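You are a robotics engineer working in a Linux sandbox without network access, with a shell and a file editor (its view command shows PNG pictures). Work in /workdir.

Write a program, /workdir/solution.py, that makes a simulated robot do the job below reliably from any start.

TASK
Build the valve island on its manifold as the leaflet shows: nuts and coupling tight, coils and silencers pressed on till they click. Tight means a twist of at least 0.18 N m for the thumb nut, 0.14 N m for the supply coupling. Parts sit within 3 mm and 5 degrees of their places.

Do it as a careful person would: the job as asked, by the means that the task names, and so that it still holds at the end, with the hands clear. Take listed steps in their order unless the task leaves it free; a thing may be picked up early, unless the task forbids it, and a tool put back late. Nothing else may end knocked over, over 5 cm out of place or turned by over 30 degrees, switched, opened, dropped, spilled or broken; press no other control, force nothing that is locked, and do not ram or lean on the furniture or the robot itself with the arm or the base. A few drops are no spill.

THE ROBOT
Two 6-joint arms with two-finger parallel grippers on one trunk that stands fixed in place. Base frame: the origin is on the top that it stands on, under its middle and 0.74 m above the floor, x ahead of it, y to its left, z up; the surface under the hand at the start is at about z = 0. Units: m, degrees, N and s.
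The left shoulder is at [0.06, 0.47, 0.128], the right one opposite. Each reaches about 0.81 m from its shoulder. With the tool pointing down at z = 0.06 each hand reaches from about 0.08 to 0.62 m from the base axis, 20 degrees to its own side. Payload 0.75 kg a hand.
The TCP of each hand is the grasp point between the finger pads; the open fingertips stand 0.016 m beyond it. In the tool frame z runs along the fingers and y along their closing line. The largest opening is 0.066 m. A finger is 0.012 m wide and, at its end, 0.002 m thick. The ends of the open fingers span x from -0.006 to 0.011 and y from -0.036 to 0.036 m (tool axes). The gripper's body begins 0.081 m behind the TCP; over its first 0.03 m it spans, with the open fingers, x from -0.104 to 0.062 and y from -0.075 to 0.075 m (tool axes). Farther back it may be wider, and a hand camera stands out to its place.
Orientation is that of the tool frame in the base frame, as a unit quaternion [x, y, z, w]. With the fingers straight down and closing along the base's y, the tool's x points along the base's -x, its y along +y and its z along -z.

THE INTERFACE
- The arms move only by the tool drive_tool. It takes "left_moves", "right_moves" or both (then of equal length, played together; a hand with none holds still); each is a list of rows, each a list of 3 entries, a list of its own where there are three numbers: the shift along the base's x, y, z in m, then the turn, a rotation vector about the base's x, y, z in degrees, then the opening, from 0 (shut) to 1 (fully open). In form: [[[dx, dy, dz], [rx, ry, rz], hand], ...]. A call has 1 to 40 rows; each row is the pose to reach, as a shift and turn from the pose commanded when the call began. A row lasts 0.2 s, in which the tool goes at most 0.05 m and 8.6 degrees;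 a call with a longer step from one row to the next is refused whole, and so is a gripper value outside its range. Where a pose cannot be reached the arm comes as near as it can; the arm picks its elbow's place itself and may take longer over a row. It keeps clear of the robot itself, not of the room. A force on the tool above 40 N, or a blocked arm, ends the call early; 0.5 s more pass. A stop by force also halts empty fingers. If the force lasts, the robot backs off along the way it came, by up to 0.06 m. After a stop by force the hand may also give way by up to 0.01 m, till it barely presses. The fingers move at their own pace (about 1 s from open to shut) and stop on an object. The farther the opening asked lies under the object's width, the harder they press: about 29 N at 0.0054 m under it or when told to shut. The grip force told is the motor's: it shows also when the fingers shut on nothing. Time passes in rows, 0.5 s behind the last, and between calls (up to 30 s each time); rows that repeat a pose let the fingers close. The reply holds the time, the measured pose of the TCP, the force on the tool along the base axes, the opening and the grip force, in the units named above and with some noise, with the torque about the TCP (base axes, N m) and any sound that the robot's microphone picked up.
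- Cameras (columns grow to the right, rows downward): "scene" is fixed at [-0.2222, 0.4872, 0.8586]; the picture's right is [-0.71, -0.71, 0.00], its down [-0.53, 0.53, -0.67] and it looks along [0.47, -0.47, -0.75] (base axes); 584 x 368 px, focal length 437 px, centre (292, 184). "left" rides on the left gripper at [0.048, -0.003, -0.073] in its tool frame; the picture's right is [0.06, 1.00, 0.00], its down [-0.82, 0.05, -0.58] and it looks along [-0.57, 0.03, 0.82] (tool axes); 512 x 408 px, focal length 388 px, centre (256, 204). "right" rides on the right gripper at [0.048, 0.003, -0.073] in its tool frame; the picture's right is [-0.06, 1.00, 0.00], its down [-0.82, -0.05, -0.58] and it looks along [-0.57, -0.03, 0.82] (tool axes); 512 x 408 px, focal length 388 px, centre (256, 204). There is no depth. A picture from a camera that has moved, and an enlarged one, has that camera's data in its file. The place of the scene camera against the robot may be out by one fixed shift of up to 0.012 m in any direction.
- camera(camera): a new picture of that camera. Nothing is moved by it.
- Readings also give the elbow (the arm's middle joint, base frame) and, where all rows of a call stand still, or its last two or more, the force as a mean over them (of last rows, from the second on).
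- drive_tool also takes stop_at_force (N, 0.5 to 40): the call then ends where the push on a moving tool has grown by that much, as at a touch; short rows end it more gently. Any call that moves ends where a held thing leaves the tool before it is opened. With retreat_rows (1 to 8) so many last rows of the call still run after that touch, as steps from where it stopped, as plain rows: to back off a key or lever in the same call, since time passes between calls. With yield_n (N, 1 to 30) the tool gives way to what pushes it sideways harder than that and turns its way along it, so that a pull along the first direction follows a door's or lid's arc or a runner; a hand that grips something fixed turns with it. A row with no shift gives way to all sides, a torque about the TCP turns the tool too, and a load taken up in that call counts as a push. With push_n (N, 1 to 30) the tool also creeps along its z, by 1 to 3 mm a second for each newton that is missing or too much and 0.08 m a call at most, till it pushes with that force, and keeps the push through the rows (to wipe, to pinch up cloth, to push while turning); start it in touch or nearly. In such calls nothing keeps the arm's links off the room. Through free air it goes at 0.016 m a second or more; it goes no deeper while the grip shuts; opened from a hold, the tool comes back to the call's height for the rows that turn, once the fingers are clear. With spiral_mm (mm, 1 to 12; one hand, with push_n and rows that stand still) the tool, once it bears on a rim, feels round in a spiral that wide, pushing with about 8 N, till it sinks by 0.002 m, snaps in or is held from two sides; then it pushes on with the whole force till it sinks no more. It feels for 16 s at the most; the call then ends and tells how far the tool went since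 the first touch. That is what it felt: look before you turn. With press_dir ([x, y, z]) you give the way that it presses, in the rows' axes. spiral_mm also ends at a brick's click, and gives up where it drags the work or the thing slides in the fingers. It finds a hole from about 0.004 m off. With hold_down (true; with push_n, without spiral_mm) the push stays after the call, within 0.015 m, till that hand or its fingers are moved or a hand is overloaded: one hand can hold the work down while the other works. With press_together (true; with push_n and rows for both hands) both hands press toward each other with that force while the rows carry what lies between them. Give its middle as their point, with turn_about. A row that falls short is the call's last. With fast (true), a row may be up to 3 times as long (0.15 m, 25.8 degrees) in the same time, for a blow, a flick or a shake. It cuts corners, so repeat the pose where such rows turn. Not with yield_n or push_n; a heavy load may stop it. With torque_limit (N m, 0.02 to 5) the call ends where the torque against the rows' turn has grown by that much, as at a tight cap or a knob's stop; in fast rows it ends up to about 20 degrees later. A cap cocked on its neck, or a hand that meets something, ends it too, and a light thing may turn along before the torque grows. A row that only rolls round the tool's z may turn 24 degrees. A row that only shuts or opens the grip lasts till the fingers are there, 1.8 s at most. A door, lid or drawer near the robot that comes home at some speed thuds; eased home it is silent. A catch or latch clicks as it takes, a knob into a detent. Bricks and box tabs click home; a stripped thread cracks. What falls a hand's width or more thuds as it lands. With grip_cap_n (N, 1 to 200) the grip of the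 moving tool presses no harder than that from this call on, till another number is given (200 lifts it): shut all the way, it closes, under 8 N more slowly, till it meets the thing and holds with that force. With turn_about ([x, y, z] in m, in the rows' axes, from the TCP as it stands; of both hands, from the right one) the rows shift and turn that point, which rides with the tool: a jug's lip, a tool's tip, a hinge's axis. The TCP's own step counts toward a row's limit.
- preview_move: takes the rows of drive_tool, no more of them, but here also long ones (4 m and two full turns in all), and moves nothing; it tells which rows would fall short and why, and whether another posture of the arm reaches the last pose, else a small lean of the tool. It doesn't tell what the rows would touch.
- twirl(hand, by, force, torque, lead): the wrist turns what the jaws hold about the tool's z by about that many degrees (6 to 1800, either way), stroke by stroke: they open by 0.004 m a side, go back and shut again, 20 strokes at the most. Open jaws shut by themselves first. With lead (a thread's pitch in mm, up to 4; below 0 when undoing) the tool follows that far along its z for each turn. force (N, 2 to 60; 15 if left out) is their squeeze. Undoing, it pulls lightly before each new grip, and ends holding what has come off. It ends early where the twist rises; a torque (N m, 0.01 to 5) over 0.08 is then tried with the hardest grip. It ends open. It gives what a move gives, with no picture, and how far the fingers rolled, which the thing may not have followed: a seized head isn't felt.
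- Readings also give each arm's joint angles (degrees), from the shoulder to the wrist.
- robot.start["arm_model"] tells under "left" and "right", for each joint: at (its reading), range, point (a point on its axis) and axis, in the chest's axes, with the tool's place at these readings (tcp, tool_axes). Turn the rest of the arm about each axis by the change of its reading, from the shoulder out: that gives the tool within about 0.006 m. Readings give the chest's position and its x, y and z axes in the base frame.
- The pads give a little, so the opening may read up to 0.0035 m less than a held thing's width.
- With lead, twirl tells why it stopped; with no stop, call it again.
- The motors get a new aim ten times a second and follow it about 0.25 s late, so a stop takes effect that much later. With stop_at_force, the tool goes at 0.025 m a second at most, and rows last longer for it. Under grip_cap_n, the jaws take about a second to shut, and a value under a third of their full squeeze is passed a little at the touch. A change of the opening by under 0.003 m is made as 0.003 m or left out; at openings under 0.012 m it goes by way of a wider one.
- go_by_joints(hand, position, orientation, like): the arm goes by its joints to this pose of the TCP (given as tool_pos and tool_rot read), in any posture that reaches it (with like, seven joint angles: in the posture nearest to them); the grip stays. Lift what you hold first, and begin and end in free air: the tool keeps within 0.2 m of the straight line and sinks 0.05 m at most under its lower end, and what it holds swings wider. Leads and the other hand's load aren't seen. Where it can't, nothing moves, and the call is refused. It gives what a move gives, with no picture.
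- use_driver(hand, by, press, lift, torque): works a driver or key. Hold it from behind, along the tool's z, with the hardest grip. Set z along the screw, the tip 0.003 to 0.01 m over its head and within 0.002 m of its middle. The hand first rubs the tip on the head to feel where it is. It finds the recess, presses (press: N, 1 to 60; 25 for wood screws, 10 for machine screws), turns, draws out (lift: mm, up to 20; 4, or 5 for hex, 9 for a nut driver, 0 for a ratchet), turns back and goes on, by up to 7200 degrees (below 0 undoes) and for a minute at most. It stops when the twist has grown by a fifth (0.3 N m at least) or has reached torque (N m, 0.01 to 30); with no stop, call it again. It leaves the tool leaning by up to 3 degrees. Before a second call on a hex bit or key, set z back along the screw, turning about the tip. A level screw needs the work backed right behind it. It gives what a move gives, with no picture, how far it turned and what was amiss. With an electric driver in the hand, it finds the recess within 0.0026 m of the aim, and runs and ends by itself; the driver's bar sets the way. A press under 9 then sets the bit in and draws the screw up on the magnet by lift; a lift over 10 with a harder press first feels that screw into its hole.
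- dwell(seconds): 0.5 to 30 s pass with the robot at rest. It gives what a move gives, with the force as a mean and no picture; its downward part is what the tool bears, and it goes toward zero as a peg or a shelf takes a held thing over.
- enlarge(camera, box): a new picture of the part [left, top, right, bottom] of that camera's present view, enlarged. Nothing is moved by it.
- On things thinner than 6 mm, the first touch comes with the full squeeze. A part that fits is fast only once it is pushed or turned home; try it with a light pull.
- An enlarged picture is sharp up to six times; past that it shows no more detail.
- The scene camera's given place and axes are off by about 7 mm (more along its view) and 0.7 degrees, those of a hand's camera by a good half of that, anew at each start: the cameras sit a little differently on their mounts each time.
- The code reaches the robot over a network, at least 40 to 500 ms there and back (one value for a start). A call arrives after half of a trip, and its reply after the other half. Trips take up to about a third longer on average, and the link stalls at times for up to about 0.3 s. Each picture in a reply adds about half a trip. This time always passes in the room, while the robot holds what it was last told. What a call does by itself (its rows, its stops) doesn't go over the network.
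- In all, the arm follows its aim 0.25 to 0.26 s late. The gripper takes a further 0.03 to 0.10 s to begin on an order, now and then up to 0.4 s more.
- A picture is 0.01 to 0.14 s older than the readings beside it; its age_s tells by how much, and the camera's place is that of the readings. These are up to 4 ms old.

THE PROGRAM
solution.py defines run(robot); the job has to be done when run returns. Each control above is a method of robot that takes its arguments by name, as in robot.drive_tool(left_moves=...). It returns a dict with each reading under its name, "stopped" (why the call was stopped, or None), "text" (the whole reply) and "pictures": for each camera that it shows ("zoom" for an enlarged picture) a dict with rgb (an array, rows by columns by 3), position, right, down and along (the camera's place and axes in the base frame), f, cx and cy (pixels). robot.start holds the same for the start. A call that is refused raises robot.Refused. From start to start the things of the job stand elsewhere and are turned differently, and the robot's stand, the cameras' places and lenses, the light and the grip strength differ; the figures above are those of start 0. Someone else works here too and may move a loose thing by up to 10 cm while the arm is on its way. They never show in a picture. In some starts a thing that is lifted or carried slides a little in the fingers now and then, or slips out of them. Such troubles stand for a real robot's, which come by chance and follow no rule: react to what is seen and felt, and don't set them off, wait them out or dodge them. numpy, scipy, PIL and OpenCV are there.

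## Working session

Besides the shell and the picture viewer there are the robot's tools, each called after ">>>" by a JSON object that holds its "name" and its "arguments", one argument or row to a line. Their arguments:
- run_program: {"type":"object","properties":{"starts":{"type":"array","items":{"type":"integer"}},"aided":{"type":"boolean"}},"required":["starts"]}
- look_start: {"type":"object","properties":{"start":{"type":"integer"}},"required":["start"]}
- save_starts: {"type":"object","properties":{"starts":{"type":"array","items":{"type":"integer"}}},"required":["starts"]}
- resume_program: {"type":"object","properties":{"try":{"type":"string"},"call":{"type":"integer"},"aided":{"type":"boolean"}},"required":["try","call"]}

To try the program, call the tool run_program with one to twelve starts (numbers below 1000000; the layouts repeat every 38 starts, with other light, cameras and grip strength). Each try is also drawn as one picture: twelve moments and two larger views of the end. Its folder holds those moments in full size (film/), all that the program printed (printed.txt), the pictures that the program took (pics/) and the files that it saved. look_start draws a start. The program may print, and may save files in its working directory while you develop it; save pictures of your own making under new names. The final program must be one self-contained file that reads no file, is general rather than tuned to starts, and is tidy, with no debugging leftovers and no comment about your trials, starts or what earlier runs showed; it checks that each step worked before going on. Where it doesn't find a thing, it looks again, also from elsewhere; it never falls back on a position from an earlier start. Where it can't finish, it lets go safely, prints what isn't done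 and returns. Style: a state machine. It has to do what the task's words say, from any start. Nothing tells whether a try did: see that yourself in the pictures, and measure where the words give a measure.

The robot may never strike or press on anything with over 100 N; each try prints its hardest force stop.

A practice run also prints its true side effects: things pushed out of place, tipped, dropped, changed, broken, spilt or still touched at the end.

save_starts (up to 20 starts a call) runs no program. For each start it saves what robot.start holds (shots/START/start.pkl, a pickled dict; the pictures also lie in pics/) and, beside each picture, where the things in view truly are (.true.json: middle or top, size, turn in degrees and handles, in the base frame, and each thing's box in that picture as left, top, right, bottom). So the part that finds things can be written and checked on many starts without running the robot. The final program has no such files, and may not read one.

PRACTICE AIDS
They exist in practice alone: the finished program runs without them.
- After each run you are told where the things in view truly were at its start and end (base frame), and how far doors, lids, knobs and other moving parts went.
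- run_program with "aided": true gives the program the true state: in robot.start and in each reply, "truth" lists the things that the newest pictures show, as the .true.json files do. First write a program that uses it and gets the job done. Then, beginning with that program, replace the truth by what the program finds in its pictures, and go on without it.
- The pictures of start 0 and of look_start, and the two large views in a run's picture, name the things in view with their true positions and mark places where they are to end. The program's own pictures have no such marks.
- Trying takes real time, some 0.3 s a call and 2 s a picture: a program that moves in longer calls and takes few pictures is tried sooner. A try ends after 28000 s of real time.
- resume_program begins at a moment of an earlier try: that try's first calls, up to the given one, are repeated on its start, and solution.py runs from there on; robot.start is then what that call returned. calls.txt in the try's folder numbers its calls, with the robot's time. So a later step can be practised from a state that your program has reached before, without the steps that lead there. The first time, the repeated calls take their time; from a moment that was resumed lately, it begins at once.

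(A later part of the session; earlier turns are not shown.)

```bash
cd /workdir; cat src/j_plan.py src/k_scene.py
```

```text
# ---------------------------------------------------------------------------------------------
# Planning: what an arm can reach without touching anything, and by which way.
# ---------------------------------------------------------------------------------------------

TRAVEL_HEIGHT = 130.0
SPARE_REACH = 14.0


class Relief:
    """The height of whatever stands on each square millimetre of the table."""

    CORNER = np.array([-200, -800])

    def __init__(self, things):
        self.height = np.full((1100, 1600), -100, np.float32)
        self.grown = {}
        for shape, T, *_ in things:
            for normals, offsets, _, _, corners in shape.hulls:
                corners, n = apply(T, corners)[:, :2] - self.CORNER, normals @ T[:3, :3].T
                low, high = (np.clip(v, 0, self.height.shape).astype(int) for v in (corners.min(0), corners.max(0) + 2))
                x, y = (np.arange(a, b) + c for a, b, c in zip(low, high, self.CORNER))
                room = offsets + n @ T[:3, 3] - x[:, None, None] * n[:, 0] - y[:, None] * n[:, 1]
                level = room / np.where(np.abs(n[:, 2]) < 1e-6, 1e-6, n[:, 2])
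                top, bottom = level[..., n[:, 2] > -1e-6].min(-1), level[..., n[:, 2] <= -1e-6].max(-1)
                patch = self.height[low[0]:high[0], low[1]:high[1]]
                np.maximum(patch, np.where(top >= bottom, top, -100), out=patch)

    def touches(self, points, margin):
        """For arrays of points (..., point, 3): whether any comes within the margin of a thing."""
        if margin not in self.grown:
            form = cv2.MORPH_ELLIPSE if margin < 10 else cv2.MORPH_RECT
            self.grown[margin] = cv2.dilate(self.height, cv2.getStructuringElement(form, (2 * margin + 1,) * 2)) + margin
        cell = np.clip(np.round(points[..., :2] - self.CORNER), 0, np.subtract(self.height.shape, 1)).astype(int)
        return (points[..., 2] < self.grown[margin][cell[..., 0], cell[..., 1]]).any(-1)


def strain(arm, tools):
    """How hard these poses of the tool are on the arm: 0 if easy, infinite if out of its reach."""
    q = arm.joints_for(tools)
    room = np.minimum(q - arm.chain.range[:, 0], arm.chain.range[:, 1] - q).min(-1)
    spare = arm.chain.spare_reach(tools)
    return np.where((room > 5) & (spare > SPARE_REACH), 2 * ramp(spare, 70, SPARE_REACH) ** 2 + ramp(room, 22, 5), np.inf)


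def forearm_points(arm, tools):
    elbow, wrist = arm.chain.links(arm.chain.inverse(tools))[:2]
    return elbow[..., None, :] + (wrist - elbow)[..., None, :] * np.linspace(0, 1, 12)[:, None]


def crowding(arm, tools, opening, relief, margins=(1, 3, 5)):
    """How near the hand comes to things at these poses: 0 if clear, infinite if it touches."""
    tips, wrist = apply(tools, fingers(round(opening)).probes), apply(tools, WRIST.probes)
    lowest = wrist[..., 2].min(-1)
    touches = (relief.touches(tips, margins[0]) | relief.touches(wrist, 7) | (tips[..., 2].min(-1) < 1) | (lowest < 9)
               | relief.touches(forearm_points(arm, tools), 45))
    tight = sum(0.7 * relief.touches(tips, margin) for margin in margins[1:]) + 1.0 * relief.touches(wrist, 16) + ramp(lowest, 20, 9)
    return np.where(touches, np.inf, tight)


def lean_of(tools):
    """How far tools lean from pointing straight down."""
    return np.degrees(np.arccos(np.clip(-tools[..., 2, 2], -1, 1)))


def outlook(arm, tools, manifold):
    """The share of the manifold's edges that the hand's camera has before it at these poses."""
    c = apply(np.linalg.inv(tools @ arm.mount) @ manifold, MANIFOLD.point[::40])
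    return np.all(np.abs(c[..., :2]) < c[..., 2:] * [0.62, 0.5], axis=-1).mean(-1)


def grip_costs(arm, kind, poses, relief, play, care=1):
    """For each pose of a part and each grip: the cost of being there, the fingers open by `play`."""
    tools = poses[:, None] @ kind.grips
    lean, skew = lean_of(tools), np.abs(tools[..., 2, 1])
    cost = np.where((lean < 55) & (skew < 0.3), lean / 30 + ramp(lean, 50, 55) + 4 * skew + kind.grip_costs, np.inf)
    open_ = np.isfinite(cost)
    cost[open_] += care * np.maximum(strain(arm, tools[open_]), strain(arm, shift(z=20) @ tools[open_]))
    for width in np.unique(kind.widths):
        open_ = np.argwhere(np.isfinite(cost) & (kind.widths == width))
        for first in range(0, len(open_), 500):
            some = tuple(open_[first:first + 500].T)
            cost[some] += crowding(arm, tools[some], min(width + play, OPEN), relief)
    return cost


def vantages(arm, point, distance, relief, near, slants=(35, 22, 48), azimuths=range(0, 360, 15), seen_from=()):
    """Poses of the tool, the best first, from which its camera looks at a point; `near` is a
    posture to keep close to, `seen_from` are earlier views to differ from."""
    cameras = np.array([pose(point) @ spin(Z, azimuth) @ spin(X, 180 + slant) @ shift(z=-distance) @ spin(Z, roll)
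                        for slant in slants for azimuth in azimuths for roll in (0, -30, 30, -60, 60)])
    tools = cameras @ inv(arm.mount)
    cost = strain(arm, tools) + np.abs(arm.joints_for(tools) - near) @ [1, 1, 1, 1, 1, 0.5] / 100
    cost += np.abs(lean_of(cameras) - slants[0]) / 20 + np.where(tools[:, 2, 3] < 78, np.inf, 0)
    for view in seen_from:
        cost += 4 * ramp(cameras[:, :3, 2] @ view.camera[:3, 2], 0.75, 0.95)
    open_ = np.isfinite(cost)
    cost[open_] += crowding(arm, tools[open_], OPEN, relief, (9, 16))
    ends = point + np.c_[circle(14, 6), np.zeros(6)]
    for end in ends:
        line = end + (cameras[:, None, :3, 3] - end) * np.linspace(0.15, 1, 50)[:, None]
        cost += 0.5 * relief.touches(line, 1)
    order = np.argsort(cost)
    return tools[order[np.isfinite(cost[order])]]


def drawn_in(arm, T, radius=np.inf):
    """The pose, moved level toward the shoulder till it is within easy reach and this radius."""
    T = T.copy()
    for _ in range(40):
        out = (T[:3, 3] - arm.chain.tool * T[:3, 2] - arm.chain.shoulder) * [1, 1, 0]
        if arm.chain.spare_reach(T) > SPARE_REACH + 6 and norm(out) < radius:
            break
        T[:3, 3] -= 8 * unit(out)
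    return T


def route(arm, goal, relief, load=np.zeros((0, 3))):
    """A path of joint angles to a pose that clears everything, or None. `load`: the points of what
    the hand holds, in the tool's frame."""
    points = np.vstack([fingers(round(max(arm.width, arm.opening))).probes, load])

    def raised(T, height, radius=np.inf):
        return drawn_in(arm, shift(z=max(0, height - apply(T, np.vstack([points, WRIST.probes]))[:, 2].min())) @ T, radius)

    def clear(q0, q1, margins):
        tools = arm.tool_at(arm.path(q0, q1, 8, 2))
        return not np.any(relief.touches(apply(tools, points), margins[0]) | relief.touches(apply(tools, WRIST.probes), margins[1])
                          | relief.touches(forearm_points(arm, tools), 45) | np.isinf(strain(arm, tools[3:-3])).any())

    def ways():
        first, last = arm.q, arm.joints_for(goal)
        if norm(goal[:3, 3] - arm.tool[:3, 3]) < 120:
            yield [first, first, last, last]
        for height, radius in ((TRAVEL_HEIGHT, np.inf), (TRAVEL_HEIGHT, 420), (TRAVEL_HEIGHT, 320), (300, 420)):
            stops = [raised(T, height, r) for T, r in ((arm.tool, np.inf), (arm.tool, radius), (goal, radius), (goal, np.inf))]
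            up, inward, outward, down = np.clip(arm.joints_for(np.array(stops)), *(arm.chain.range + [9, -9]).T)
            for turning in ([], [np.r_[inward[:3], outward[3:]]], [np.r_[outward[:3], inward[3:]]]):
                yield [first, up, inward, *turning, outward, down, last]

    for margins in ((16, 16), (5, 7), (1, 3)):
        for way in ways():
            legs = [(k, a, b) for k, (a, b) in enumerate(zip(way, way[1:])) if not np.abs(b - a).max() < 0.01]
            # The first leg leads straight up and away, and the last one straight down.
            if not np.isnan(way).any() and all(k == 0 or clear(a, b, (1, 3) if k == len(way) - 2 else margins) for k, a, b in legs):
                return np.vstack([arm.q] + [arm.path(a, b)[1:] for _, a, b in legs] + [way[-1]] * (not legs))
    return None


# ---------------------------------------------------------------------------------------------
# What is known of the table: the seats on the manifold in the leaflet's order, and the parts.
# ---------------------------------------------------------------------------------------------

class Seat:
    """A part's place on the manifold; what it slides onto stands `entry` above that place."""

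    def __init__(self, name, kind, place, height, entry):
        self.name, self.kind, self.entry = name, kind, entry
        self.local = shift(*place, DECK + height)
        self.filled = False
        self.waits_for = None    # another seat that must be filled before this one's part is tightened
        self.attempts = 0

    def poses(self, manifold):
        return np.array([manifold @ self.local @ spin(Z, angle) for angle in range(0, 360, 15 if self.kind.round else self.kind.period)])


def leaflet_steps():
    order = [SILVER, RED, BLANK, SILVER]
    seats = [Seat(f"{kind.name} on station {k + 1}", kind, STATIONS[k], 0, 8) for k, kind in enumerate(order)]
    seats.append(Seat("clamp bar", BAR, (0, STUDS[0][1]), STEP, STUD_TOP - STEP))
    seats += [Seat(f"thumb nut {k + 1}", NUT, place, STEP + BAR_HEIGHT, STUD_TOP - STEP - BAR_HEIGHT) for k, place in enumerate(STUDS)]
    seats[-2].waits_for = seats[-1]    # one tight nut alone would lever the bar's other end up
    seats += [Seat(f"coil on station {k + 1}", COIL, (STATIONS[k][0], STEM_Y), HEAD, STEM_TOP - HEAD)
              for k, kind in enumerate(order) if kind is not BLANK]
    seats += [Seat(f"silencer {k + 1}", SILENCER, place, 0, 10) for k, place in enumerate(EXHAUSTS)]
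    return seats + [Seat("supply coupling", COUPLING, SUPPLY, 0, 9.3)]


class Scene:
    def __init__(self, arms):
        self.arms = arms
        self.calibration = Calibration(arms)
        self.leaflet = self.tape = None
        self.seats = leaflet_steps()
        self.loose = []
        self.guesses = []

    @property
    def manifold(self):
        return self.calibration.manifold

    def fitted(self, but=None):
        return [(seat.kind.shape, self.manifold @ seat.local) for seat in self.seats if seat.filled and seat is not but]

    def island(self, but=None):
        """The manifold with what is fitted on it, as one shape."""
        return joined([(MANIFOLD, np.eye(4))] + [(seat.kind.shape, seat.local) for seat in self.seats if seat.filled and seat is not but])

    def fixtures(self, but=None):
        return robot_stands(self.arms) + [(MANIFOLD, self.manifold), (LEAFLET, self.leaflet)] + self.fitted(but)

    def things(self, but=None):
        return self.fixtures(but) + [(part.kind.shape, part.T) for part in self.loose + self.guesses if part is not but]

    def relief(self, but=None):
        return Relief(self.things(but) + [(KEEP_CLEAR, shift(*arm.chain.shoulder[:2])) for arm in self.arms])

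    def blockers(self, view):
        return [own_fingers(view)] + [(shape, T, 1.5) for shape, T in [(MANIFOLD, self.manifold)] + self.fitted()]

    def colours(self, view):
        mast, *stands = robot_stands(self.arms)
        hidden = covered(view, [mast, (DECK_BLOCK, self.manifold)] + self.fitted(), 4) | cover(view, LEAFLET, self.leaflet, 8)
        black = covered(view, stands + [(MANIFOLD, self.manifold)], 4)
        return Colours(view, hidden, black, cover(view, TAPE, self.tape, 6))

    def next_seat(self):
        """The first seat to be done; a part that has waited to be tightened counts as loose again."""
        for seat in self.seats:
            if seat.waits_for and seat.waits_for.filled:
                seat.filled, seat.waits_for = False, None
                self.loose.append(Part(seat.kind, self.manifold @ seat.local))
        return next((seat for seat in self.seats if not seat.filled), None)

    def missing(self, kind):
        needed = sum(seat.kind is kind and not seat.filled for seat in self.seats)
        return needed - sum(part.kind is kind for part in self.loose)
```

```bash
cd /workdir; cat src/l_look.py src/m_moves.py
```

```text
# ---------------------------------------------------------------------------------------------
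# Looking round: the survey of the table, and close looks.
# ---------------------------------------------------------------------------------------------

# The camera's distance from the shoulder, its bearing toward the middle, the tool's angle from upright.
SURVEY = [(260, -10, 147), (400, 0, 140), (250, 25, 147), (400, 25, 135), (400, 48, 128), (420, 65, 140), (400, 80, 147), (250, 70, 147)]


def overlook(arm, radius, bearing, tilt, height=420):
    T = spin(Z, arm.chain.hand * bearing) @ spin(Y, tilt) @ spin(Z, arm.chain.hand * 168)
    camera = arm.chain.shoulder * [1, 1, 0] + apply(spin(Z, arm.chain.hand * bearing), [radius, 0, height])
    return pose(camera - T[:3, :3] @ arm.mount[:3, 3], T[:3, :3])


class Eyes:
    def __init__(self, scene):
        self.scene = scene
        self.busy = None

    def travel(self, arm, goals, relief=None, load=np.zeros((0, 3))):
        """Takes the arm to the first of the goals to which there is a clear way."""
        if self.busy not in (None, arm):
            self.park()
        self.busy = arm
        relief = relief or self.scene.relief()
        for goal in goals[:12]:
            path = route(arm, goal, relief, load)
            if path is not None:
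                stop = arm.follow(path)
                if stop:
                    raise Trouble(f"the {arm.name} arm was stopped: {stop}")
                return
        raise Trouble(f"no clear way for the {arm.name} arm")

    def park(self):
        if self.busy:
            self.busy.drift = np.eye(4)
            self.travel(self.busy, [overlook(self.busy, *SURVEY[0])])
            self.busy = None

    def look_at(self, arm, point, distance, near=None, **options):
        relief = self.scene.relief()
        arm.drift, arm.opening = np.eye(4), OPEN
        self.travel(arm, vantages(arm, point, distance, relief, arm.q if near is None else near, **options), relief)
        return arm.look()

    def raise_arms(self):
        for arm in self.scene.arms:
            arm.go(drawn_in(arm, shift(z=45) @ arm.tool, 380))
        for arm in self.scene.arms:
            arm.go(overlook(arm, *SURVEY[0]))

    def survey(self, variant=0):
        """Views of the whole table; each variant takes them from other places."""
        self.park()
        views = []
        for arm in self.scene.arms:
            arm.drift, arm.opening = np.eye(4), OPEN
            for radius, bearing, tilt in SURVEY:
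                arm.go(overlook(arm, radius, bearing - 9 * (variant % 3), tilt + 4 * (variant % 2)))
                views.append(arm.look())
            arm.go(overlook(arm, *SURVEY[0]))
        return views

    def find_manifold(self, views):
        calibration, arms = self.scene.calibration, self.scene.arms
        for arm in arms:
            calibration.sight_fingers(arm, [view for view in views if view.arm is arm])
        refresh(views)

        def shown(view, T):
            return Contour(MANIFOLD, T, view, [own_fingers(view)]).weight.sum()

        middle = shift((PLATE[0] + PLATE[1]) / 2)
        guess = guess_manifold(views, robot_stands(arms))
        best = [view for arm in arms for view in sorted((v for v in views if v.arm is arm), key=lambda v: -shown(v, guess))[:2]]
        ways = [[seek_manifold(view, [guess @ middle @ spin(Z, end + angle) @ inv(middle) for angle in range(-12, 13, 3)],
                               [own_fingers(view)], 70) for view in best] for end in (0, 180)]
        fits = max(ways, key=lambda fits: sum(f.amount for f in fits))
        for view, found in zip(best, fits):
            if found.quality > 0.6:
                calibration.sight_manifold(view, found)
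        T = max(fits, key=lambda f: f.amount).T
        calibration.manifold = place_on_table(*T[:2, 3], heading(T))
        calibration.solve()
        refresh(views)
        calibration.sightings = []
        for view in views:
            if shown(view, calibration.manifold) > 50:
                self.sight_manifold(view, 16)
        calibration.solve()
        refresh(views)

    def sight_manifold(self, view, span):
        found = seek_manifold(view, [self.scene.manifold], [own_fingers(view)], span)
        if found.quality > 0.6:
            self.scene.calibration.sight_manifold(view, found)

    def find_leaflet_and_tape(self, views):
        scene = self.scene
        things = robot_stands(scene.arms) + [(MANIFOLD, scene.manifold)]

        def refined(shape, guess):
            T = fit(shape, guess, views, belief([10, 10, 1, 0.1, 0.1, 3]), (), (12, 8, 5)).T
            return place_on_table(*T[:2, 3], heading(T))

        scene.leaflet = refined(LEAFLET, guess_leaflet(views, things))
        scene.tape = refined(TAPE, guess_tape(views, scene.fixtures()))

    def calibrate_close(self, views):
        for arm in self.scene.arms[::-1]:
            ends = apply(self.scene.manifold, [(x, 0, DECK) for x in (-98, 70)])
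            point = min(ends, key=lambda end: norm(end - arm.chain.shoulder))
            for azimuth in (0, 90, 180, 270):
                try:
                    view = self.look_at(arm, point, 190, azimuths=range(azimuth - 30, azimuth + 31, 15))
                except Trouble:
                    continue
                self.sight_manifold(view, 10)
                self.scene.calibration.solve()
        refresh(views)

    def arm_for(self, place):
        return min(self.scene.arms, key=lambda arm: norm(arm.chain.shoulder[:2] - place) - 120 * (arm is self.busy))

    def guess_parts(self, views, fallen):
        """What may lie at the places where the views show something that is not yet known."""
        scene = self.scene
        colours = [scene.colours(view) for view in views]
        guesses = [Part(BAR, guess_bar(colours))] if scene.missing(BAR) > 0 else []
        for part in scene.loose + guesses:
            for c in colours:
                c.hidden |= cover(c.view, part.kind.shape, part.T, 5)
        for place in odd_places(colours)[:24]:
            best = sorted(colours, key=lambda c: -c.share_seen(place) + norm(c.view.camera[:2, 3] - place) / 4000)[:2]
            best = [c for c in best if c.share_seen(place) > 0.4]
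            if best and all(norm(part.place - place) > 18 for part in scene.loose + guesses):
                guesses.append(recognise(place, best, scene.blockers, SMALL_KINDS, fallen)[0])
                note('guess', place, guesses[-1].kind.name, guesses[-1].evidence)
        return guesses

    def identify(self, guess, fallen):
        """Looks closely at a guessed part, from up to three sides: the part that lies there, or None."""
        scene, views, colours = self.scene, [], []
        kinds, distance = ([BAR], 270) if guess.kind is BAR else (SMALL_KINDS, 190)
        arm = self.arm_for(guess.place)
        while True:
            views.append(self.look_at(arm, np.r_[guess.place, 12], distance, seen_from=views))
            colours.append(scene.colours(views[-1]))
            part, *others = recognise(guess.place, colours, scene.blockers, kinds, fallen)
            other_kind = max((other.evidence for other in others if other.kind is not part.kind), default=0)
            other_pose = max((other.evidence for other in others if other.kind is part.kind and not other.lies_like(part)), default=0)
            note('identify', guess.place, part.kind.name, part.evidence, part.quality, other_kind, other_pose, 'up', part.T[2, :3], true_part(part.kind, part.place))
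            keep('check', kind=part.kind.name, T=part.T, camera=views[-1].camera, place=guess.place, mount=arm.mount, width=arm.width, n=len(views))
            clear = part.evidence > max(40, 1.5 * other_kind, other_pose + 8) and part.quality > 0.55
            if clear and len(views) > (part.kind in fallen):
                return part
            if part.evidence < 10 * len(views) - 5:
                return None
            if len(views) == 3:
                part.vague = part.confirmed = part.quality < 0.48
                return part if part.quality > 0.3 and part.evidence > (30 if part.vague else 22) else None

    def take_stock(self, views, wanted, fallen=()):
        """Identifies what the views show, the likeliest things first, till no wanted kind is missing."""
        scene = self.scene
        scene.guesses = self.guess_parts(views, fallen)

        def promise(guess):
            hand = (self.busy or scene.arms[0]).tool[:2, 3]
            return min(guess.evidence, 45) * (1 if scene.missing(guess.kind) > 0 else 0.5) - norm(guess.place - hand) / 50

        while scene.guesses and any(scene.missing(kind) > 0 for kind in wanted):
            guess = max(scene.guesses, key=promise)
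            try:
                part = self.identify(guess, fallen)
            except Trouble as trouble:
                note('cannot look', guess.place, trouble)
                part = None
            scene.guesses.remove(guess)
            if part and all(norm(other.place - part.place) > 12 for other in scene.loose):
                scene.loose.append(part)
        scene.guesses = []

    def look_round(self, place):
        """Two views of the table round a place."""
        views = []
        for _ in range(2):
            views.append(self.look_at(self.arm_for(place), np.r_[place, 0], 380, slants=(30, 20, 40), seen_from=views))
        return views

    def inspect(self, arm, seat, views):
        """Looks at a seat from a new side: the fit of its part on or just over it."""
        scene, shape = self.scene, seat.kind.shape
        goal = scene.manifold @ seat.local
        view = self.look_at(arm, apply(goal, shape.middle), 250 if seat.kind is BAR else 190, slants=(48, 38, 28), seen_from=views)
        views.append(view)
        island, blockers = scene.island(but=seat), [own_fingers(view)]
        found = fit(island, scene.manifold, [view], as_seen(view, scene.manifold, 3, 1), blockers + [(shape, goal, 3)], (5, 3, 1.5, 0.7))
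        view.camera = scene.manifold @ inv(found.T) @ view.camera
        starts = [goal @ shift(z=z) @ spin(Z, angle) for z in np.arange(0, seat.entry + 3, 3)
                  for angle in (range(0, 60, 15) if seat.kind is COUPLING else [0])]
        prior = belief([0.7, 0.7, 3, 2, 2, 10 if seat.kind.round else 2])
        fits = [fit(shape, T, [view], prior, blockers + [(island, scene.manifold, -0.3)], (2, 1, 0.6)) for T in starts]
        best = max(fits, key=lambda f: f.quality)
        note('inspect', seat.name, found.quality, best.quality, twist_of(inv(goal) @ best.T), [f.quality for f in fits[:6]])
        keep('check', kind=seat.kind.name, T=best.T, camera=view.camera)
        return best


# ---------------------------------------------------------------------------------------------
# Choosing the next move: straight to the seat, or by way of the table, to change arm or grip.
# ---------------------------------------------------------------------------------------------

# How much wider than the part the fingers stand; less play in picking has its cost.
TABLE_PLAY, SEAT_PLAY, TURN_PLAY = 14, 4, 6
PICK_PLAYS, PICK_COSTS = (TABLE_PLAY, 8, 5), (0, 3, 6)
RELAY_COST = 3.0


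class Move:
    """Take `part` with this arm, grip and play to the pose `goal`, which is on the table if `relay`."""

    def __init__(self, cost, part, arm, grip, play, goal, relay):
        self.cost, self.part, self.arm, self.grip, self.play, self.goal, self.relay = cost, part, arm, grip, play, goal, relay


def free_spots(arms, relief):
    """Roomy places on the table: some that both arms reach, and some for each arm alone."""
    room = cv2.distanceTransform((relief.height < 0).astype(np.uint8), cv2.DIST_L2, 3)
    cells = grid(10).reshape(-1, 2)
    room = room[tuple((cells - Relief.CORNER).astype(int).T)]
    reach = np.array([np.linalg.norm(cells - arm.chain.shoulder[:2], axis=1) for arm in arms])
    spots = []
    for count, merit in [(12, np.minimum(room, 60) - np.maximum(reach.max(0) - 540, 0) / 2)] + [
            (3, np.minimum(room, 130) - np.abs(own - 400) / 3 - np.abs(cells[:, 1]) / 8) for own in reach]:
        merit = np.where((room > 20) & (cells[:, 0] > 40), merit, -np.inf)
        for _ in range(count):
            best = np.argmax(merit)
            if np.isfinite(merit[best]):
                spots.append(cells[best])
                merit[np.linalg.norm(cells - cells[best], axis=1) < 30] = -np.inf
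    return spots


class Moves:
    """The costs, by arm and grip, of bringing a part to its seat."""

    def __init__(self, scene, seat, part):
        kind = part.kind
        self.arms, self.part, self.relief = scene.arms, part, scene.relief(but=part)
        self.goals = seat.poses(scene.manifold)
        self.at_seat = self.costs(self.goals, SEAT_PLAY, care=3)
        self.at_seat[..., (lean_of(kind.grips) > kind.lean + 1) | (kind.grip_costs > 1.5)] = np.inf
        for arm, costs in zip(self.arms, self.at_seat):
            tools = shift(z=seat.entry) @ (self.goals[:, None] @ kind.grips)[np.isfinite(costs)]
            costs[np.isfinite(costs)] += 1.5 * ramp(outlook(arm, tools, scene.manifold), 0.5, 0.2)
        self.finish = self.at_seat.min(1)

    def costs(self, poses, play, care=1):
        return np.array([grip_costs(arm, self.part.kind, poses, self.relief, play, care) for arm in self.arms])

    def relays(self):
        """Poses on the table, and the cost of going on to the seat from setting the part down there."""
        part = self.part
        rests = [nearest_rest(part.kind, part.T)] if part.vague else part.kind.rests if part.fallen else part.kind.usual
        stops = np.array([place_on_table(*spot, angle) @ rest for spot in free_spots(self.arms, self.relief)
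                          for angle in range(0, 360, 15 if part.kind is BAR else 30) for rest in rests])
        outlines = apply(stops, part.kind.shape.probes)
        clear = ~self.relief.touches(outlines, 9)
        stops, tight = stops[clear], self.relief.touches(outlines[clear], 24)
        at_stop, onward = self.costs(stops, TABLE_PLAY) + 0.5 * tight[:, None], self.finish
        for _ in range(4):
            via = at_stop + np.minimum((at_stop + onward[:, None]).min((0, 2)), 100)[:, None] + RELAY_COST
            onward = np.minimum(self.finish, via.min(1))
        return stops, via

    def best(self):
        picks = np.array([self.costs(self.part.T[None], play)[:, 0] + cost for play, cost in zip(PICK_PLAYS, PICK_COSTS)])
        for arm, grip in self.part.barred:
            picks[:, self.arms.index(arm), grip] = np.inf
        pick = picks.min(0)
        ways = [] if self.part.vague else [(self.goals, self.at_seat, False)]
        if self.part.vague or (pick + self.finish).min() > RELAY_COST:
            ways.append((*self.relays(), True))
        moves = []
        for poses, costs, relay in ways:
            total = pick[:, None] + costs
            a, goal, grip = np.unravel_index(np.argmin(total), total.shape)
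            moves.append(Move(total.min(), self.part, self.arms[a], grip, PICK_PLAYS[picks[:, a, grip].argmin()], poses[goal], relay))
        return min(moves, key=lambda move: move.cost)

    def place_to_put_down(self, arm, grip):
        stops, via = self.relays()
        costs = via[self.arms.index(arm), :, grip]
        if np.isinf(costs.min()):
            raise Trouble(f"no place to put the {self.part.kind.name} down")
        return stops[np.argmin(costs)]
```

```bash
cd /workdir; cat src/n_hand.py src/o_fit.py
```

```text
# ---------------------------------------------------------------------------------------------
# Handling a part: picking it up, carrying it and setting it down.
# ---------------------------------------------------------------------------------------------

class Handling:
    """One move of one part. `held` is the part's pose in the tool's frame."""

    def __init__(self, eyes, move):
        self.eyes, self.scene, self.arm, self.part, self.goal = eyes, eyes.scene, move.arm, move.part, move.goal
        self.kind, self.grip, self.play = move.part.kind, move.grip, move.play
        self.held = self.taken = inv(self.kind.grips[move.grip])
        self.width = self.kind.widths[move.grip]
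        self.doubt = (2, 0.5)    # how far the camera may be from where it is thought to be

    @property
    def part_pose(self):
        return self.arm.tool @ self.held

    @property
    def holding(self):
        return self.arm.opening == 0 and self.arm.width > 8

    def tool_for(self, T):
        return T @ inv(self.held)

    def error(self):
        """How the part stands against its goal, in the goal's frame."""
        return twist_of(inv(self.goal) @ self.part_pose)

    def lift(self, height, step=20):
        T = shift(z=height) @ self.arm.tool
        self.arm.go(drawn_in(self.arm, T) if height > 25 else T, step)

    def hover(self):
        """Takes the open fingers to just above the part, back along the tool if there is room."""
        arm, part = self.arm, self.part
        grasp = self.tool_for(part.T)
        arm.drift, arm.opening = np.eye(4), min(self.width + self.play, OPEN)
        rise = apply(part.T, self.kind.shape.corners)[:, 2].max() + 12 - apply(grasp, fingers(round(arm.opening)).corners)[:, 2].min()
        way_back = np.array([grasp @ shift(z=share * rise / grasp[2, 2]) for share in (0.25, 0.5, 0.75, 1)])
        free = np.isfinite(strain(arm, way_back) + crowding(arm, way_back, arm.opening, self.scene.relief(but=part))).all()
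        self.eyes.travel(arm, [way_back[-1]] * int(free) + [drawn_in(arm, shift(z=rise) @ grasp)])

    def sight_part(self):
        """Looks at the part once more; tells whether it still lies there."""
        arm, part, shape = self.arm, self.part, self.kind.shape
        view = arm.look()
        blockers = self.scene.blockers(view)
        if part.perched:
            self.measure_island(view, part.T)
            found = fit(shape, part.T, [view], belief([1.5] * 3 + [3] * 3), blockers[:1])
            part.T = found.T
            return found.quality > 0.35
        colours = self.scene.colours(view)
        start = slid_along(shape, part.T, [colours], self.scene.blockers, 9)[1]
        found = fit(shape, part.T, [view], on_table(part.T, 5, 1.5), blockers, (3.5, 2, 1.2), start)
        note('hover', self.kind.name, evidence(shape, found.T, colours, blockers)[0], found.quality, true_part(self.kind, part.place))
        keep('hover', kind=self.kind.name, T=found.T, camera=view.camera, mount=arm.mount, width=arm.width)
        if found.quality < 0.48 or evidence(shape, found.T, colours, blockers)[0] < 10:
            return part.confirmed
        close = arm.enlarge(view, apply(found.T, shape.corners))
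        closer = fit(shape, found.T, [close], on_table(found.T, 5, 2), blockers, (1.5, 0.7, 0.4))
        T = closer.T if closer.quality > 0.4 else found.T
        note('   close', closer.quality, twist_of(inv(part.T) @ T))
        part.T = settled(self.kind, T)
        arm.drift = shift(z=(apply(part.T, shape.middle) - apply(T, shape.middle))[2])
        keep('hover', kind=self.kind.name, T=T, camera=close.camera, mount=arm.mount, width=arm.width)
        return True

    def reach_in(self):
        """Brings the open fingers round the part; tells whether they got there."""
        arm, grasp = self.arm, self.tool_for(self.part.T)
        if not arm.can_reach(grasp):
            note('CANNOT REACH')
            return False
        for _ in range(3):
            stop = arm.go(grasp, 10, stop_at_force=25)
            gap = np.abs(twist_of(inv(grasp) @ arm.tool)[:3]).max()
            if stop or gap < 1.6:
                break
        note('reached', gap, stop)
        return gap < 3.5

    def grasp(self):
        """Centres the fingers on the part and shuts them; tells whether they stand as far apart as they should."""
        arm, part = self.arm, self.part
        view = arm.look()
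        found = fit(self.kind.shape, part.T, [view], on_table(part.T, 1.5, 0.5), self.scene.blockers(view)[:1 if part.perched else None])
        keep('hover', kind=self.kind.name, T=found.T, camera=view.camera, mount=arm.mount, width=arm.width)
        T = found.T if found.quality > 0.48 else part.T
        note('between', found.quality, twist_of(inv(part.T) @ found.T), (inv(arm.tool) @ T - self.held)[:3, 3])
        for _ in range(4):
            if norm((self.part_pose - T)[:2, 3]) > (0.8 if self.kind.fixing == "screw" else 1.8):
                arm.nudge(self.held[:3, 3], T[:3, 3], 0)
        beside = twist_of(inv(arm.tool) @ T @ inv(self.held))
        arm.grip(0)
        note('gripped', arm.width, self.width, arm.reply[arm.name + '_gripper_force'], beside)
        self.held = self.taken = from_twist(beside * [1, 0, 1, 0, 1, 0]) @ self.held
        if part.vague and self.holding:
            self.width = arm.width + 1
        return -5 < arm.width - self.width < 2

    def carry(self, height):
        load = apply(self.held, self.kind.shape.probes)
        self.eyes.travel(self.arm, [drawn_in(self.arm, self.tool_for(shift(z=height) @ self.goal))], load=load)
        if not self.holding:
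            raise Dropped(f"the {self.arm.name} hand is empty")

    def measure_held(self, view, reaches=(2.5, 1.2, 0.6)):
        """The part is most likely where it was taken; a clearly better fit shows that it has slid."""
        tool, shape = self.arm.tool, self.kind.shape
        A = adjoint(shift(z=-8) @ self.taken)
        blockers = [own_fingers(view, 0.8)]
        firm, slid = (fit(shape, tool @ self.taken, [view], A.T @ belief(spread) @ A, blockers, wider + reaches, tool @ self.held)
                      for spread, wider in (([1, 0.4, 1, 0.5, 0.5, 0.5], ()), ([4, 0.5, 4, 1, 5, 1], (5, 3))))
        found = slid if slid.amount > 1.15 * firm.amount else firm
        keep('held', kind=self.kind.name, T=found.T, before=tool @ self.taken, camera=view.camera, mount=self.arm.mount, width=self.arm.width)
        note('held', firm.quality, slid.quality, found.amount, twist_of(inv(self.taken) @ inv(tool) @ found.T), 'SLID' * (found is slid))
        self.held = inv(tool) @ found.T
        if found is slid:
            self.taken = self.held

    def measure_island(self, view, part_pose):
        """Corrects the arm's pose by where the view shows the manifold and what is fitted on it."""
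        arm, manifold = self.arm, self.scene.manifold
        blockers = [own_fingers(view), (self.kind.shape, part_pose, 1.5)]
        found = fit(self.scene.island(), manifold, [view], as_seen(view, manifold, *self.doubt), blockers, (4, 2.5, 1.2, 0.6))
        self.doubt = (0.8, 0.2)
        keep('island', T=found.T, camera=view.camera, filled=[s.filled for s in self.scene.seats])
        change = manifold @ inv(found.T)
        note('island', found.quality, found.amount, twist_of(inv(self.goal) @ change @ self.goal))
        arm.drift = change @ arm.drift
        view.camera = change @ view.camera

    def sink(self, height):
        """Lowers the part straight down to a height over its goal, levelling it on the way."""
        x, y, _, _, _, turn = self.error()
        self.arm.go(self.tool_for(shift(z=height) @ self.goal @ shift(x, y) @ spin(Z, turn)), 4, free=False, hold=2)
        note('sunk', height, self.error(), self.arm.reply['stopped'], self.arm.reply.get('heard'))

    def release(self, play=SEAT_PLAY):
        self.arm.push(0.5)
        self.arm.grip(self.width + play)
        note('released', self.error())
        self.lift(25, 8)
        self.lift(30)

    def set_down(self):
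        arm = self.arm
        self.carry(30)
        if not self.part.vague:
            self.measure_held(arm.look())
        arm.go(self.tool_for(shift(z=6) @ self.goal), 10)
        arm.go(shift(z=self.goal[2, 3] - 5 - self.part_pose[2, 3]) @ arm.tool, 4, free=False, hold=2)
        self.part.T, self.part.confirmed, self.part.barred = settled(self.kind, self.part_pose), False, set()
        self.release(TABLE_PLAY)


# ---------------------------------------------------------------------------------------------
# Fitting a part: sliding it onto its seat, and pressing or screwing it home.
# ---------------------------------------------------------------------------------------------

# Aims beside the measured one, along the tool's x and y, for a part that does not go on.
DITHERS = [(0, 0), (0, 0), (1.4, 0), (-1.4, 0), (0, 1.2), (0, -1.2), (2.6, 0), (-2.6, 0)]
PITCH = 1.25
WRIST_FRICTION = 0.05    # N m; it shows in the twist that is read


class Fitting(Handling):
    def __init__(self, eyes, move, seat):
        super().__init__(eyes, move)
        self.seat = seat
        self.sector = self.axis = self.thread_left = None

    def look_over(self, closely=False):
        view = self.arm.look()
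        self.measure_held(view)
        self.measure_island(view, self.part_pose)
        if closely:
            self.measure_held(self.arm.enlarge(view, apply(self.part_pose, self.kind.shape.corners), 1.1), (1.2, 0.6, 0.35))
        note('error', self.error())

    def well_held(self):
        """Whether the part can go onto its seat as it now sits in the fingers."""
        if self.kind.fixing == "screw":
            return norm(self.held[:2, 3]) < 2.5 and angle_between(self.held[:3, 2], -Z) < 3
        tool = self.tool_for(self.goal)[None]
        relief = self.scene.relief()
        return np.isfinite(strain(self.arm, tool) + crowding(self.arm, tool, self.width, relief, (0,)))[0]

    def align(self, dither):
        arm, height = self.arm, self.seat.entry + 5
        arm.go(self.tool_for(shift(z=height) @ self.goal), 8)
        self.look_over(closely=True)
        if norm(self.error()[:2]) > 3:
            arm.go(self.tool_for(shift(z=height) @ self.goal), 8)
        if abs(self.error()[2] - height) > 2:
            arm.dip(self.error()[2] - height)
        aim = self.goal[:3, 3] + arm.tool[:3, :2] @ dither
        for _ in range(12):
            turn = 0 if self.kind.round else self.error()[5]
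            if np.hypot(norm((self.part_pose[:3, 3] - aim)[:2]), turn * RAD * self.kind.shape.radius) < 0.8:
                break
            arm.nudge(self.held[:3, 3], aim, -turn)
        note('aligned', dither, self.error(), _)

    def slide_on(self):
        for dither in DITHERS:
            self.align(dither)
            snapshot(self.eyes, 'aligned')
            self.arm.clicked = False
            self.arm.dip(self.error()[2] - self.seat.entry + 6, free=False, hold=2)
            note('dipped', self.error()); truth_note(self.kind)
            if self.catch_thread() if self.kind.fixing == "screw" else self.enter():
                return True
            note('MISSED'); truth_note(self.kind)
            self.lift(self.seat.entry + 8 - self.error()[2], 8)
            self.look_over()
            if not self.well_held():
                break
        return False

    def enter(self):
        self.sink(max(self.seat.entry - 12, -3))
        if self.kind is BAR:
            self.look_over()
        error = self.error()
        return error[2] < self.seat.entry - 5.5 and (self.kind is not BAR or abs(error[4]) < 2.5)

    def press_home(self):
        """Presses the part down; tells whether it has clicked, if it is one that clicks."""
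        arm = self.arm
        if self.seat.entry > 10:
            self.sink(-3)
        posture = arm.q
        for force in (6, 12, 18, 24, 30) if self.kind.fixing == "snap" else (8,):
            if not arm.clicked:
                arm.push(force, posture)
                note('pushed', force, self.error(), arm.reply[arm.name + '_force'], arm.reply['stopped'], arm.reply.get('heard'))
        return arm.clicked or self.kind.fixing == "set"

    def plan_strokes(self):
        """Finds the sector in which the wrist can roll over the seat, and turns the goal to the roll
        in it from which the camera sees most of the manifold."""
        arm = self.arm
        rolls = np.arange(-164, 165, 4)
        q = np.tile(arm.joints_for(self.tool_for(self.goal)), (len(rolls), 1))
        q[:, 5] = arm.chain.hand * rolls
        tools = arm.tool_at(q)
        free = np.isfinite(crowding(arm, tools, self.width + TURN_PLAY, self.scene.relief(), (2,)))
        sectors = np.flatnonzero(np.diff(np.r_[0, free, 0])).reshape(-1, 2) - [0, 1]
        first, last = max(sectors, key=np.ptp, default=(0, 0))
        self.sector = rolls[first], rolls[last]
        note('sector', self.sector)
        if np.ptp(self.sector) < 64:
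            raise Trouble(f"no room to turn the {self.kind.name}")
        starts = tools[first + 1:max(first + 2, last - 40)]    # these leave a first stroke that catches the thread
        start = starts[np.argmax(outlook(arm, shift(z=self.seat.entry) @ starts, self.scene.manifold))]
        self.goal = self.goal @ spin(Z, heading(inv(self.goal) @ start @ self.held))

    def over_thread(self):
        """The posture in which the hand is over the thread, at the part's height."""
        return np.r_[self.arm.joints_for(shift(z=self.thread_left) @ self.axis)[:5], self.arm.q[5]]

    def bear(self, force):
        self.arm.push(force, self.over_thread(), 2)

    def stay_on_axis(self, thread_left):
        self.thread_left = thread_left
        self.axis = shift(z=-thread_left) @ self.arm.tool

    def stroke(self, most=360):
        """Rolls the wrist on, to the end of its sector at most; tells whether the twist stopped it."""
        arm, before = self.arm, self.arm.rolled
        stop = arm.roll(min(self.sector[1] - before, most), torque_limit=0.12)
        self.thread_left = max(self.thread_left - PITCH * (arm.rolled - before) / 360, 0)
        note('stroke', arm.rolled - before, self.error()[:5], self.thread_left, '%.2fx' % arm.twist, arm.width, stop and 'STOP', arm.reply.get('heard')); truth_note(self.kind)
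        return stop

    def regrip(self, roll):
        """Opens the fingers, rolls toward this angle by whole flats of the part and grips again."""
        arm = self.arm
        self.bear(0.5)
        arm.grip(self.width + TURN_PLAY)
        arm.roll(60 * int((roll - arm.rolled) / 59))
        for _ in range(3):
            if abs((arm.tool - self.axis)[2, 3] - self.thread_left) > 3:
                note('   off axis', (arm.tool - self.axis)[:3, 3], self.thread_left)
                arm.lag = np.zeros(6)
                arm.step(self.over_thread() - arm.q)
        arm.grip(0)
        note('   regrip', (arm.tool - self.axis)[2, 3] - self.thread_left)
        if arm.width < self.width - 5:
            raise Dropped(f"the {self.kind.name} is not between the fingers")

    def on_thread(self):
        """Pulls lightly: a part that the thread holds does not come up."""
        arm = self.arm
        before = self.error()[2]
        self.bear(-5)
        note('pulled', self.error()[2] - before, self.error(), arm.reply[arm.name + '_force']); truth_note(self.kind)
        if self.error()[2] - before > 2.5:
            return False
        self.bear(2)
        return True

    def catch_thread(self):
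        arm = self.arm
        arm.push(4)
        note('pushed', self.error()); truth_note(self.kind)
        self.stay_on_axis(self.kind.thread)
        self.stroke()
        return self.on_thread()

    def run_down(self, height):
        """Turns the part till so much of its thread is left; tells whether the twist stopped it first."""
        while self.thread_left > height + 0.05:
            if self.arm.rolled > self.sector[1] - 10:
                self.regrip(self.sector[0])
            if self.stroke((self.thread_left - height) / PITCH * 360):
                return True
        return False

    def screw_loosely(self):
        """Leaves the part just short of its seat; if it has come to bear, it is undone a little."""
        if self.run_down(0.4) and self.thread_left < 2:
            self.regrip(self.sector[1])
            self.arm.roll(max(self.sector[0] - self.arm.rolled, -300))
        self.bear(0.5)
        return True

    def tighten(self):
        """Turns on in small steps; tells the highest twist that the part has borne twice running."""
        arm, twists = self.arm, [0, 0]
        enough = self.kind.tight + WRIST_FRICTION + 0.04
        for _ in range(9):
            if arm.rolled > self.sector[1] - 5 or min(twists[-2:]) > enough:
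                break
            arm.roll(5)
            twists.append(arm.twist)
        note('tighten', ['%.2fx' % t for t in twists[2:]], arm.width, arm.reply.get('heard')); truth_note(self.kind)
        return np.minimum(twists[1:], twists[:-1]).max() - WRIST_FRICTION

    def screw_home(self):
        """Runs the part down its thread and tightens it; tells whether it is tight."""
        arm, borne, tries = self.arm, 0.0, 0
        for _ in range(int(3600 / (np.ptp(self.sector) // 60 * 60)) + 8):
            if arm.rolled > self.sector[1] - 10:
                self.regrip(self.sector[0])
            if borne > 0.06 or self.stroke():
                self.bear(0.5)
                twist = self.tighten()
                borne, tries = max(borne, twist), tries + (twist > 0.06)
                if borne > self.kind.tight + 0.04 or tries == 8:
                    break
                if arm.rolled - self.sector[0] > 58:
                    self.regrip(self.sector[0])
        self.bear(0.5)
        return borne > self.kind.tight
```

```bash
cd /workdir; cat src/p_job.py; cat dev/nt.sh; cat dev/e20.py
```

```text
# ---------------------------------------------------------------------------------------------
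# The job, as a state machine: each state is a method that returns the next state.
# ---------------------------------------------------------------------------------------------

MOST_ATTEMPTS = 20    # for each seat, counting relays and searches
MOST_TROUBLES = 25


class Job:
    def __init__(self, robot):
        self.robot = robot
        self.scene = Scene([Arm(robot, name) for name in ("left", "right")])
        self.eyes = Eyes(self.scene)
        self.seat = self.move = self.hand = self.last_place = None
        self.fallen = set()    # the kinds of which a part was dropped
        self.surveys = self.troubles = 0

    def run(self, state):
        while state:
            note('STATE', state.__name__)
            try:
                state = state()
            except (Trouble, self.robot.Refused) as trouble:
                print(f"While in '{state.__name__}': {trouble}")
                note('TROUBLE', trouble)
                self.troubles += 1
                if state == self.finish:
                    state = None
                elif self.troubles > MOST_TROUBLES:
                    state = self.finish
                elif self.scene.leaflet is None:
                    state = self.survey
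                else:
                    state = self.after_drop if isinstance(trouble, Dropped) else self.recover
        undone = [seat.name for seat in self.scene.seats if not seat.filled]
        print("Not done: " + ", ".join(undone) if undone else "The valve island is built.")

    def begin(self):
        self.eyes.raise_arms()
        return self.survey

    def whole_table(self):
        self.surveys += 1
        return self.eyes.survey(self.surveys - 1)

    def survey(self):
        if self.surveys == 3:
            return self.finish
        views = self.whole_table()
        self.eyes.find_manifold(views)
        self.eyes.find_leaflet_and_tape(views)
        self.eyes.calibrate_close(views)
        snapshot(self.eyes, 'calibrated')
        self.eyes.take_stock(views, SMALL_KINDS + [BAR])
        return self.choose

    def choose(self):
        snapshot(self.eyes, 'choose')
        self.hand = None
        self.seat = self.scene.next_seat()
        if self.seat is None or self.seat.attempts == MOST_ATTEMPTS:
            return self.finish
        self.seat.attempts += 1
        moves = [Moves(self.scene, self.seat, part).best() for part in self.scene.loose if part.kind is self.seat.kind]
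        self.move = min(moves, key=lambda move: move.cost - 100 * move.part.perched, default=None)
        if self.move is None:
            return self.search
        note('MOVE', self.seat.name, self.move.arm.name, self.move.grip, self.move.cost, self.move.relay, self.move.part.place, self.move.goal[:3, 3])
        if np.isinf(self.move.cost):
            print(f"No way to take the {self.seat.kind.name}")
            return self.finish
        self.hand = Fitting(self.eyes, self.move, self.seat)
        return self.approach

    def search(self):
        """Looks for the part that the seat needs: where it was last, then all over the table."""
        kind, scene = self.seat.kind, self.scene
        if self.last_place is not None:
            place, self.last_place = self.last_place, None
            self.eyes.take_stock(self.eyes.look_round(place), [kind], self.fallen)
            for part in scene.loose:
                part.confirmed |= part.kind is kind and norm(part.place - place) < 10
        else:
            self.eyes.take_stock(self.whole_table(), [kind], self.fallen)
            self.fallen.add(kind)
            self.seat.attempts = min(self.seat.attempts + 2 * (scene.missing(kind) > 0), MOST_ATTEMPTS)
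        return self.choose

    def lose_part(self):
        self.scene.loose.remove(self.hand.part)
        self.last_place = self.hand.part.place

    def approach(self):
        hand = self.hand
        hand.hover()
        if not hand.sight_part():
            self.lose_part()
            return self.search
        if hand.reach_in():
            return self.grasp
        hand.part.barred.add((hand.arm, hand.grip))
        hand.lift(40)
        return self.choose

    def grasp(self):
        hand = self.hand
        good = hand.grasp()
        self.lose_part()
        if not good:
            hand.arm.grip(max(hand.width, hand.arm.width) + hand.play)
            hand.lift(50)
            self.fallen.add(hand.kind)
            return self.search
        if hand.part.perched and hand.kind.fixing == "screw":
            hand.plan_strokes()
            hand.stay_on_axis(max(hand.error()[2], 0))
            if hand.on_thread():
                return self.fasten
        hand.lift(25 if hand.part.perched else 20)
        self.last_place = None
        return self.relay if self.move.relay else self.bring

    def relay(self):
        part = self.hand.part
        self.hand.set_down()
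        if part.vague:
            self.last_place = part.place
            return self.search
        self.scene.loose.append(part)
        return self.choose

    def put_down(self):
        hand = self.hand
        hand.goal = Moves(self.scene, self.seat, hand.part).place_to_put_down(hand.arm, hand.grip)
        return self.relay

    def bring(self):
        hand = self.hand
        if hand.kind.fixing == "screw":
            hand.plan_strokes()
        hand.carry(self.seat.entry + 22)
        hand.look_over()
        return self.slide_on if hand.well_held() else self.put_down

    def slide_on(self):
        return self.fasten if self.hand.slide_on() else self.put_down

    def fasten(self):
        hand = self.hand
        if hand.kind.fixing != "screw":
            fast = hand.press_home()
        else:
            fast = hand.screw_loosely() if self.seat.waits_for else hand.screw_home()
        hand.release()
        return self.inspect if fast else self.inspect_loose

    def inspect(self, fast=True):
        """Looks at the seat, from up to three sides, till it is clear how its part sits."""
        seat, views, fits = self.seat, [], []
        seat.filled = True    # while the arm moves round it
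        while len(fits) < 3:
            fits.append(self.eyes.inspect(self.hand.arm, seat, views))
            truth_note(seat.kind)
            error = twist_of(inv(self.scene.manifold @ seat.local) @ fits[-1].T)
            seated = norm(error[:2]) < 2 and -3 < error[2] < (3 if seat.waits_for else 1.8) and norm(error[3:5]) < 3.5
            if fast and seated and fits[-1].quality > 0.4:
                return self.choose
            if not fast and fits[-1].quality > 0.5:
                break
        seat.filled = False
        best = max(fits, key=lambda found: found.quality)
        if best.quality > 0.4:
            self.scene.loose.append(Part(seat.kind, best.T))
            return self.choose
        self.fallen.add(seat.kind)
        self.last_place = best.T[:2, 3]
        return self.search

    def inspect_loose(self):
        return self.inspect(fast=False)

    def after_drop(self):
        hand = self.hand
        self.fallen.add(hand.kind)
        self.last_place = hand.arm.tool[:2, 3]
        at_seat = norm(hand.part_pose[:3, 3] - (self.scene.manifold @ self.seat.local)[:3, 3]) < self.seat.entry + 30
        hand.arm.grip(hand.width + SEAT_PLAY)
        hand.lift(50)
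        self.robot.dwell(seconds=3)
        return self.inspect_loose if at_seat else self.search

    def recover(self):
        if self.hand and self.hand.holding:
            self.hand.lift(30)
            return self.put_down
        if self.eyes.busy:
            arm = self.eyes.busy
            arm.go(drawn_in(arm, shift(z=40) @ arm.tool))
        return self.choose

    def finish(self):
        """Lets go of anything that is still held, where it can rest, and takes the hands clear."""
        if self.hand and self.hand.holding:
            self.hand.arm.go(shift(z=-self.hand.arm.tool[2, 3]) @ self.hand.arm.tool, 8, stop_at_force=15)
            self.hand.release()
        self.eyes.park()


def run(robot):
    job = Job(robot)
    job.run(job.begin)
#!/bin/bash
# nt.sh run from-pattern to-pattern exclude-regex
f=/workdir/runs/${1/_/_start}/notes.txt
awk -v a="$2" -v b="$3" '$1>=a&&$1<=b' $f | grep -v -E "SNAP|at grasp|lifted${4:+|$4}" | cut -c1-200 | sed 's/\.\([0-9]\)[0-9]\([] ]\)/.\1\2/g; s/-0\.0\([] ]\)/0\1/g; s/\.0\([] ]\)/\1/g; s/ None//g; s/; the commanded pose is now the measured one//'
_carry=Handling.carry; _done=set(); _rng=np.random.default_rng()
def carry(self,height):
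    if self.seat.name not in _done and not self.part.vague and _rng.random()<(0.6 if self.__dict__.get('height',height)==30 else 1) and self.part.place is not None and not self.part.perched:
        _done.add(self.seat.name); arm=self.arm
        pts=np.vstack([fingers(24).probes,WRIST.probes,apply(self.held,self.kind.shape.probes)])
        T=drawn_in(arm,shift(z=130-apply(arm.tool,pts)[:,2].min())@arm.tool); arm.go(T)
        if self.kind is not BAR:
            T=T@spin(Y,_rng.uniform(-35,35))@spin(X,_rng.uniform(-25,25))
            if np.isfinite(strain(arm,T[None])+crowding(arm,T[None],50,self.scene.relief()))[0]: arm.go(T)
        arm.grip(self.width+12); note('LET FALL',self.kind.name,arm.tool[:3,3])
        raise Dropped('let fall')
    _carry(self,height)
Handling.carry=carry
```

```bash
cd /workdir; cat runs/031_start32/printed.txt | tail -20; grep -n "coupling" runs/031_start32/notes.txt | head -40 | cut -c1-200; tail -5 runs/031_start4/notes.txt
```

```text
While in 'bring': let fall
While in 'relay': let fall
While in 'bring': let fall
While in 'bring': let fall
While in 'relay': let fall
While in 'bring': let fall
While in 'bring': let fall
While in 'relay': let fall
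While in 'relay': let fall
While in 'relay': let fall
Not done: supply coupling
15:60 guess [425.00 -96.00] supply coupling 37.64
19:60 guess [554.00 -288.00] supply coupling -6.60
40:108 identify [417.93 -96.69] supply coupling 16.08 0.41 3.77 8.48 up [-1.00 0.00 0.00] TRUE supply d12 z12 yaw-61 tilt90
41:110 identify [417.93 -96.69] supply coupling 9.70 0.34 4.35 7.85 up [0.00 0.00 1.00] TRUE supply d12 z12 yaw-61 tilt90
42:113 identify [17.00 180.00] supply coupling -24.81 0.13 -42.70 -25.92 up [-1.00 0.00 0.00] TRUE red va d187 z30 yaw-115 tilt0
403:496 guess [362.00 423.00] supply coupling -15.07
517:639 guess [-13.00 -105.00] supply coupling -17.90
583:709 guess [419.00 -93.00] supply coupling 37.94
585:709 guess [179.00 -243.00] supply coupling 8.82
710:829 guess [419.00 -108.00] supply coupling 33.19
775:897 guess [425.00 -93.00] supply coupling 42.81
776:897 guess [344.00 228.00] supply coupling 0.68
842:1001 guess [32.00 177.00] supply coupling -2.93
845:1005 identify [423.59 -104.16] supply coupling 15.64 0.41 12.07 13.97 up [-1.00 0.00 0.00] TRUE supply d13 z12 yaw-61 tilt90
846:1007 identify [423.59 -104.16] supply coupling 16.65 0.41 12.62 11.29 up [-1.00 0.00 0.00] TRUE supply d13 z12 yaw-61 tilt90
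851:1018 identify [44.63 188.33] supply coupling -22.86 0.18 -26.15 -23.05 up [-1.00 0.00 0.00] TRUE thumb  d241 z84 yaw-59 tilt0
866:1067 identify [422.02 -100.37] supply coupling 18.18 0.43 17.96 12.95 up [-1.00 0.00 0.00] TRUE supply d13 z12 yaw-61 tilt90
867:1069 identify [422.02 -100.37] supply coupling 16.26 0.39 7.67 12.35 up [-1.00 0.00 0.00] TRUE supply d13 z12 yaw-61 tilt90
868:1071 identify [422.02 -100.37] supply coupling 15.83 0.38 6.78 9.71 up [-1.00 0.00 0.00] TRUE supply d13 z12 yaw-61 tilt90
870:1075 identify [55.02 -281.72] supply coupling -26.14 0.07 -28.54 -26.64 up [-0.96 0.00 -0.29] TRUE thumb  d248 z83 yaw-72 tilt0
886:1128 identify [57.82 -3.95] supply coupling -4.31 0.23 -5.38 -5.13 up [-1.00 0.00 0.00] TRUE clamp  d243 z71 yaw-90 tilt0
896:1167 identify [422.70 -101.22] supply coupling 14.16 0.38 11.15 9.91 up [-1.00 0.00 0.00] TRUE supply d12 z12 yaw-61 tilt90
903:1181 identify [58.28 -7.09] supply coupling -4.20 0.20 -6.48 -5.27 up [0.00 0.00 1.00] TRUE clamp  d242 z71 yaw-90 tilt0
904:1184 identify [26.32 186.90] supply coupling -20.94 0.15 -25.76 -25.67 up [-1.00 0.00 0.00] TRUE thumb  d247 z84 yaw-59 tilt0
909:1219 guess [422.00 -102.00] supply coupling 35.05
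915:1223 identify [418.23 -98.41] supply coupling 15.76 0.41 10.23 12.50 up [-1.00 0.00 0.00] TRUE supply d10 z12 yaw-61 tilt90
927:1248 identify [28.27 196.51] supply coupling -24.48 0.13 -29.81 -24.52 up [-1.00 0.00 0.00] TRUE thumb  d253 z84 yaw-59 tilt0
931:1283 guess [425.00 -96.00] supply coupling 26.86
934:1283 guess [62.00 -21.00] supply coupling 10.21
945:1304 identify [43.17 1.18] supply coupling -0.51 0.25 -2.73 -0.71 up [-1.00 0.00 0.00] TRUE clamp  d258 z71 yaw-90 tilt0
946:1307 identify [11.94 185.22] supply coupling -22.26 0.12 -27.55 -22.39 up [-0.96 0.00 -0.29] TRUE thumb  d260 z84 yaw-59 tilt0
956:1346 identify [422.61 -101.35] supply coupling 14.32 0.39 10.75 9.40 up [-1.00 0.00 0.00] TRUE supply d13 z12 yaw-61 tilt90
963:1360 identify [57.17 -11.26] supply coupling -5.45 0.20 -5.92 -9.49 up [0.00 0.00 1.00] TRUE clamp  d241 z71 yaw-90 tilt0
964:1363 identify [37.49 197.93] supply coupling -20.18 0.18 -22.86 -21.21 up [-0.96 0.00 -0.29] TRUE thumb  d245 z84 yaw-59 tilt0
0 STATE begin
4 STATE survey
56 SNAP calibrated
```

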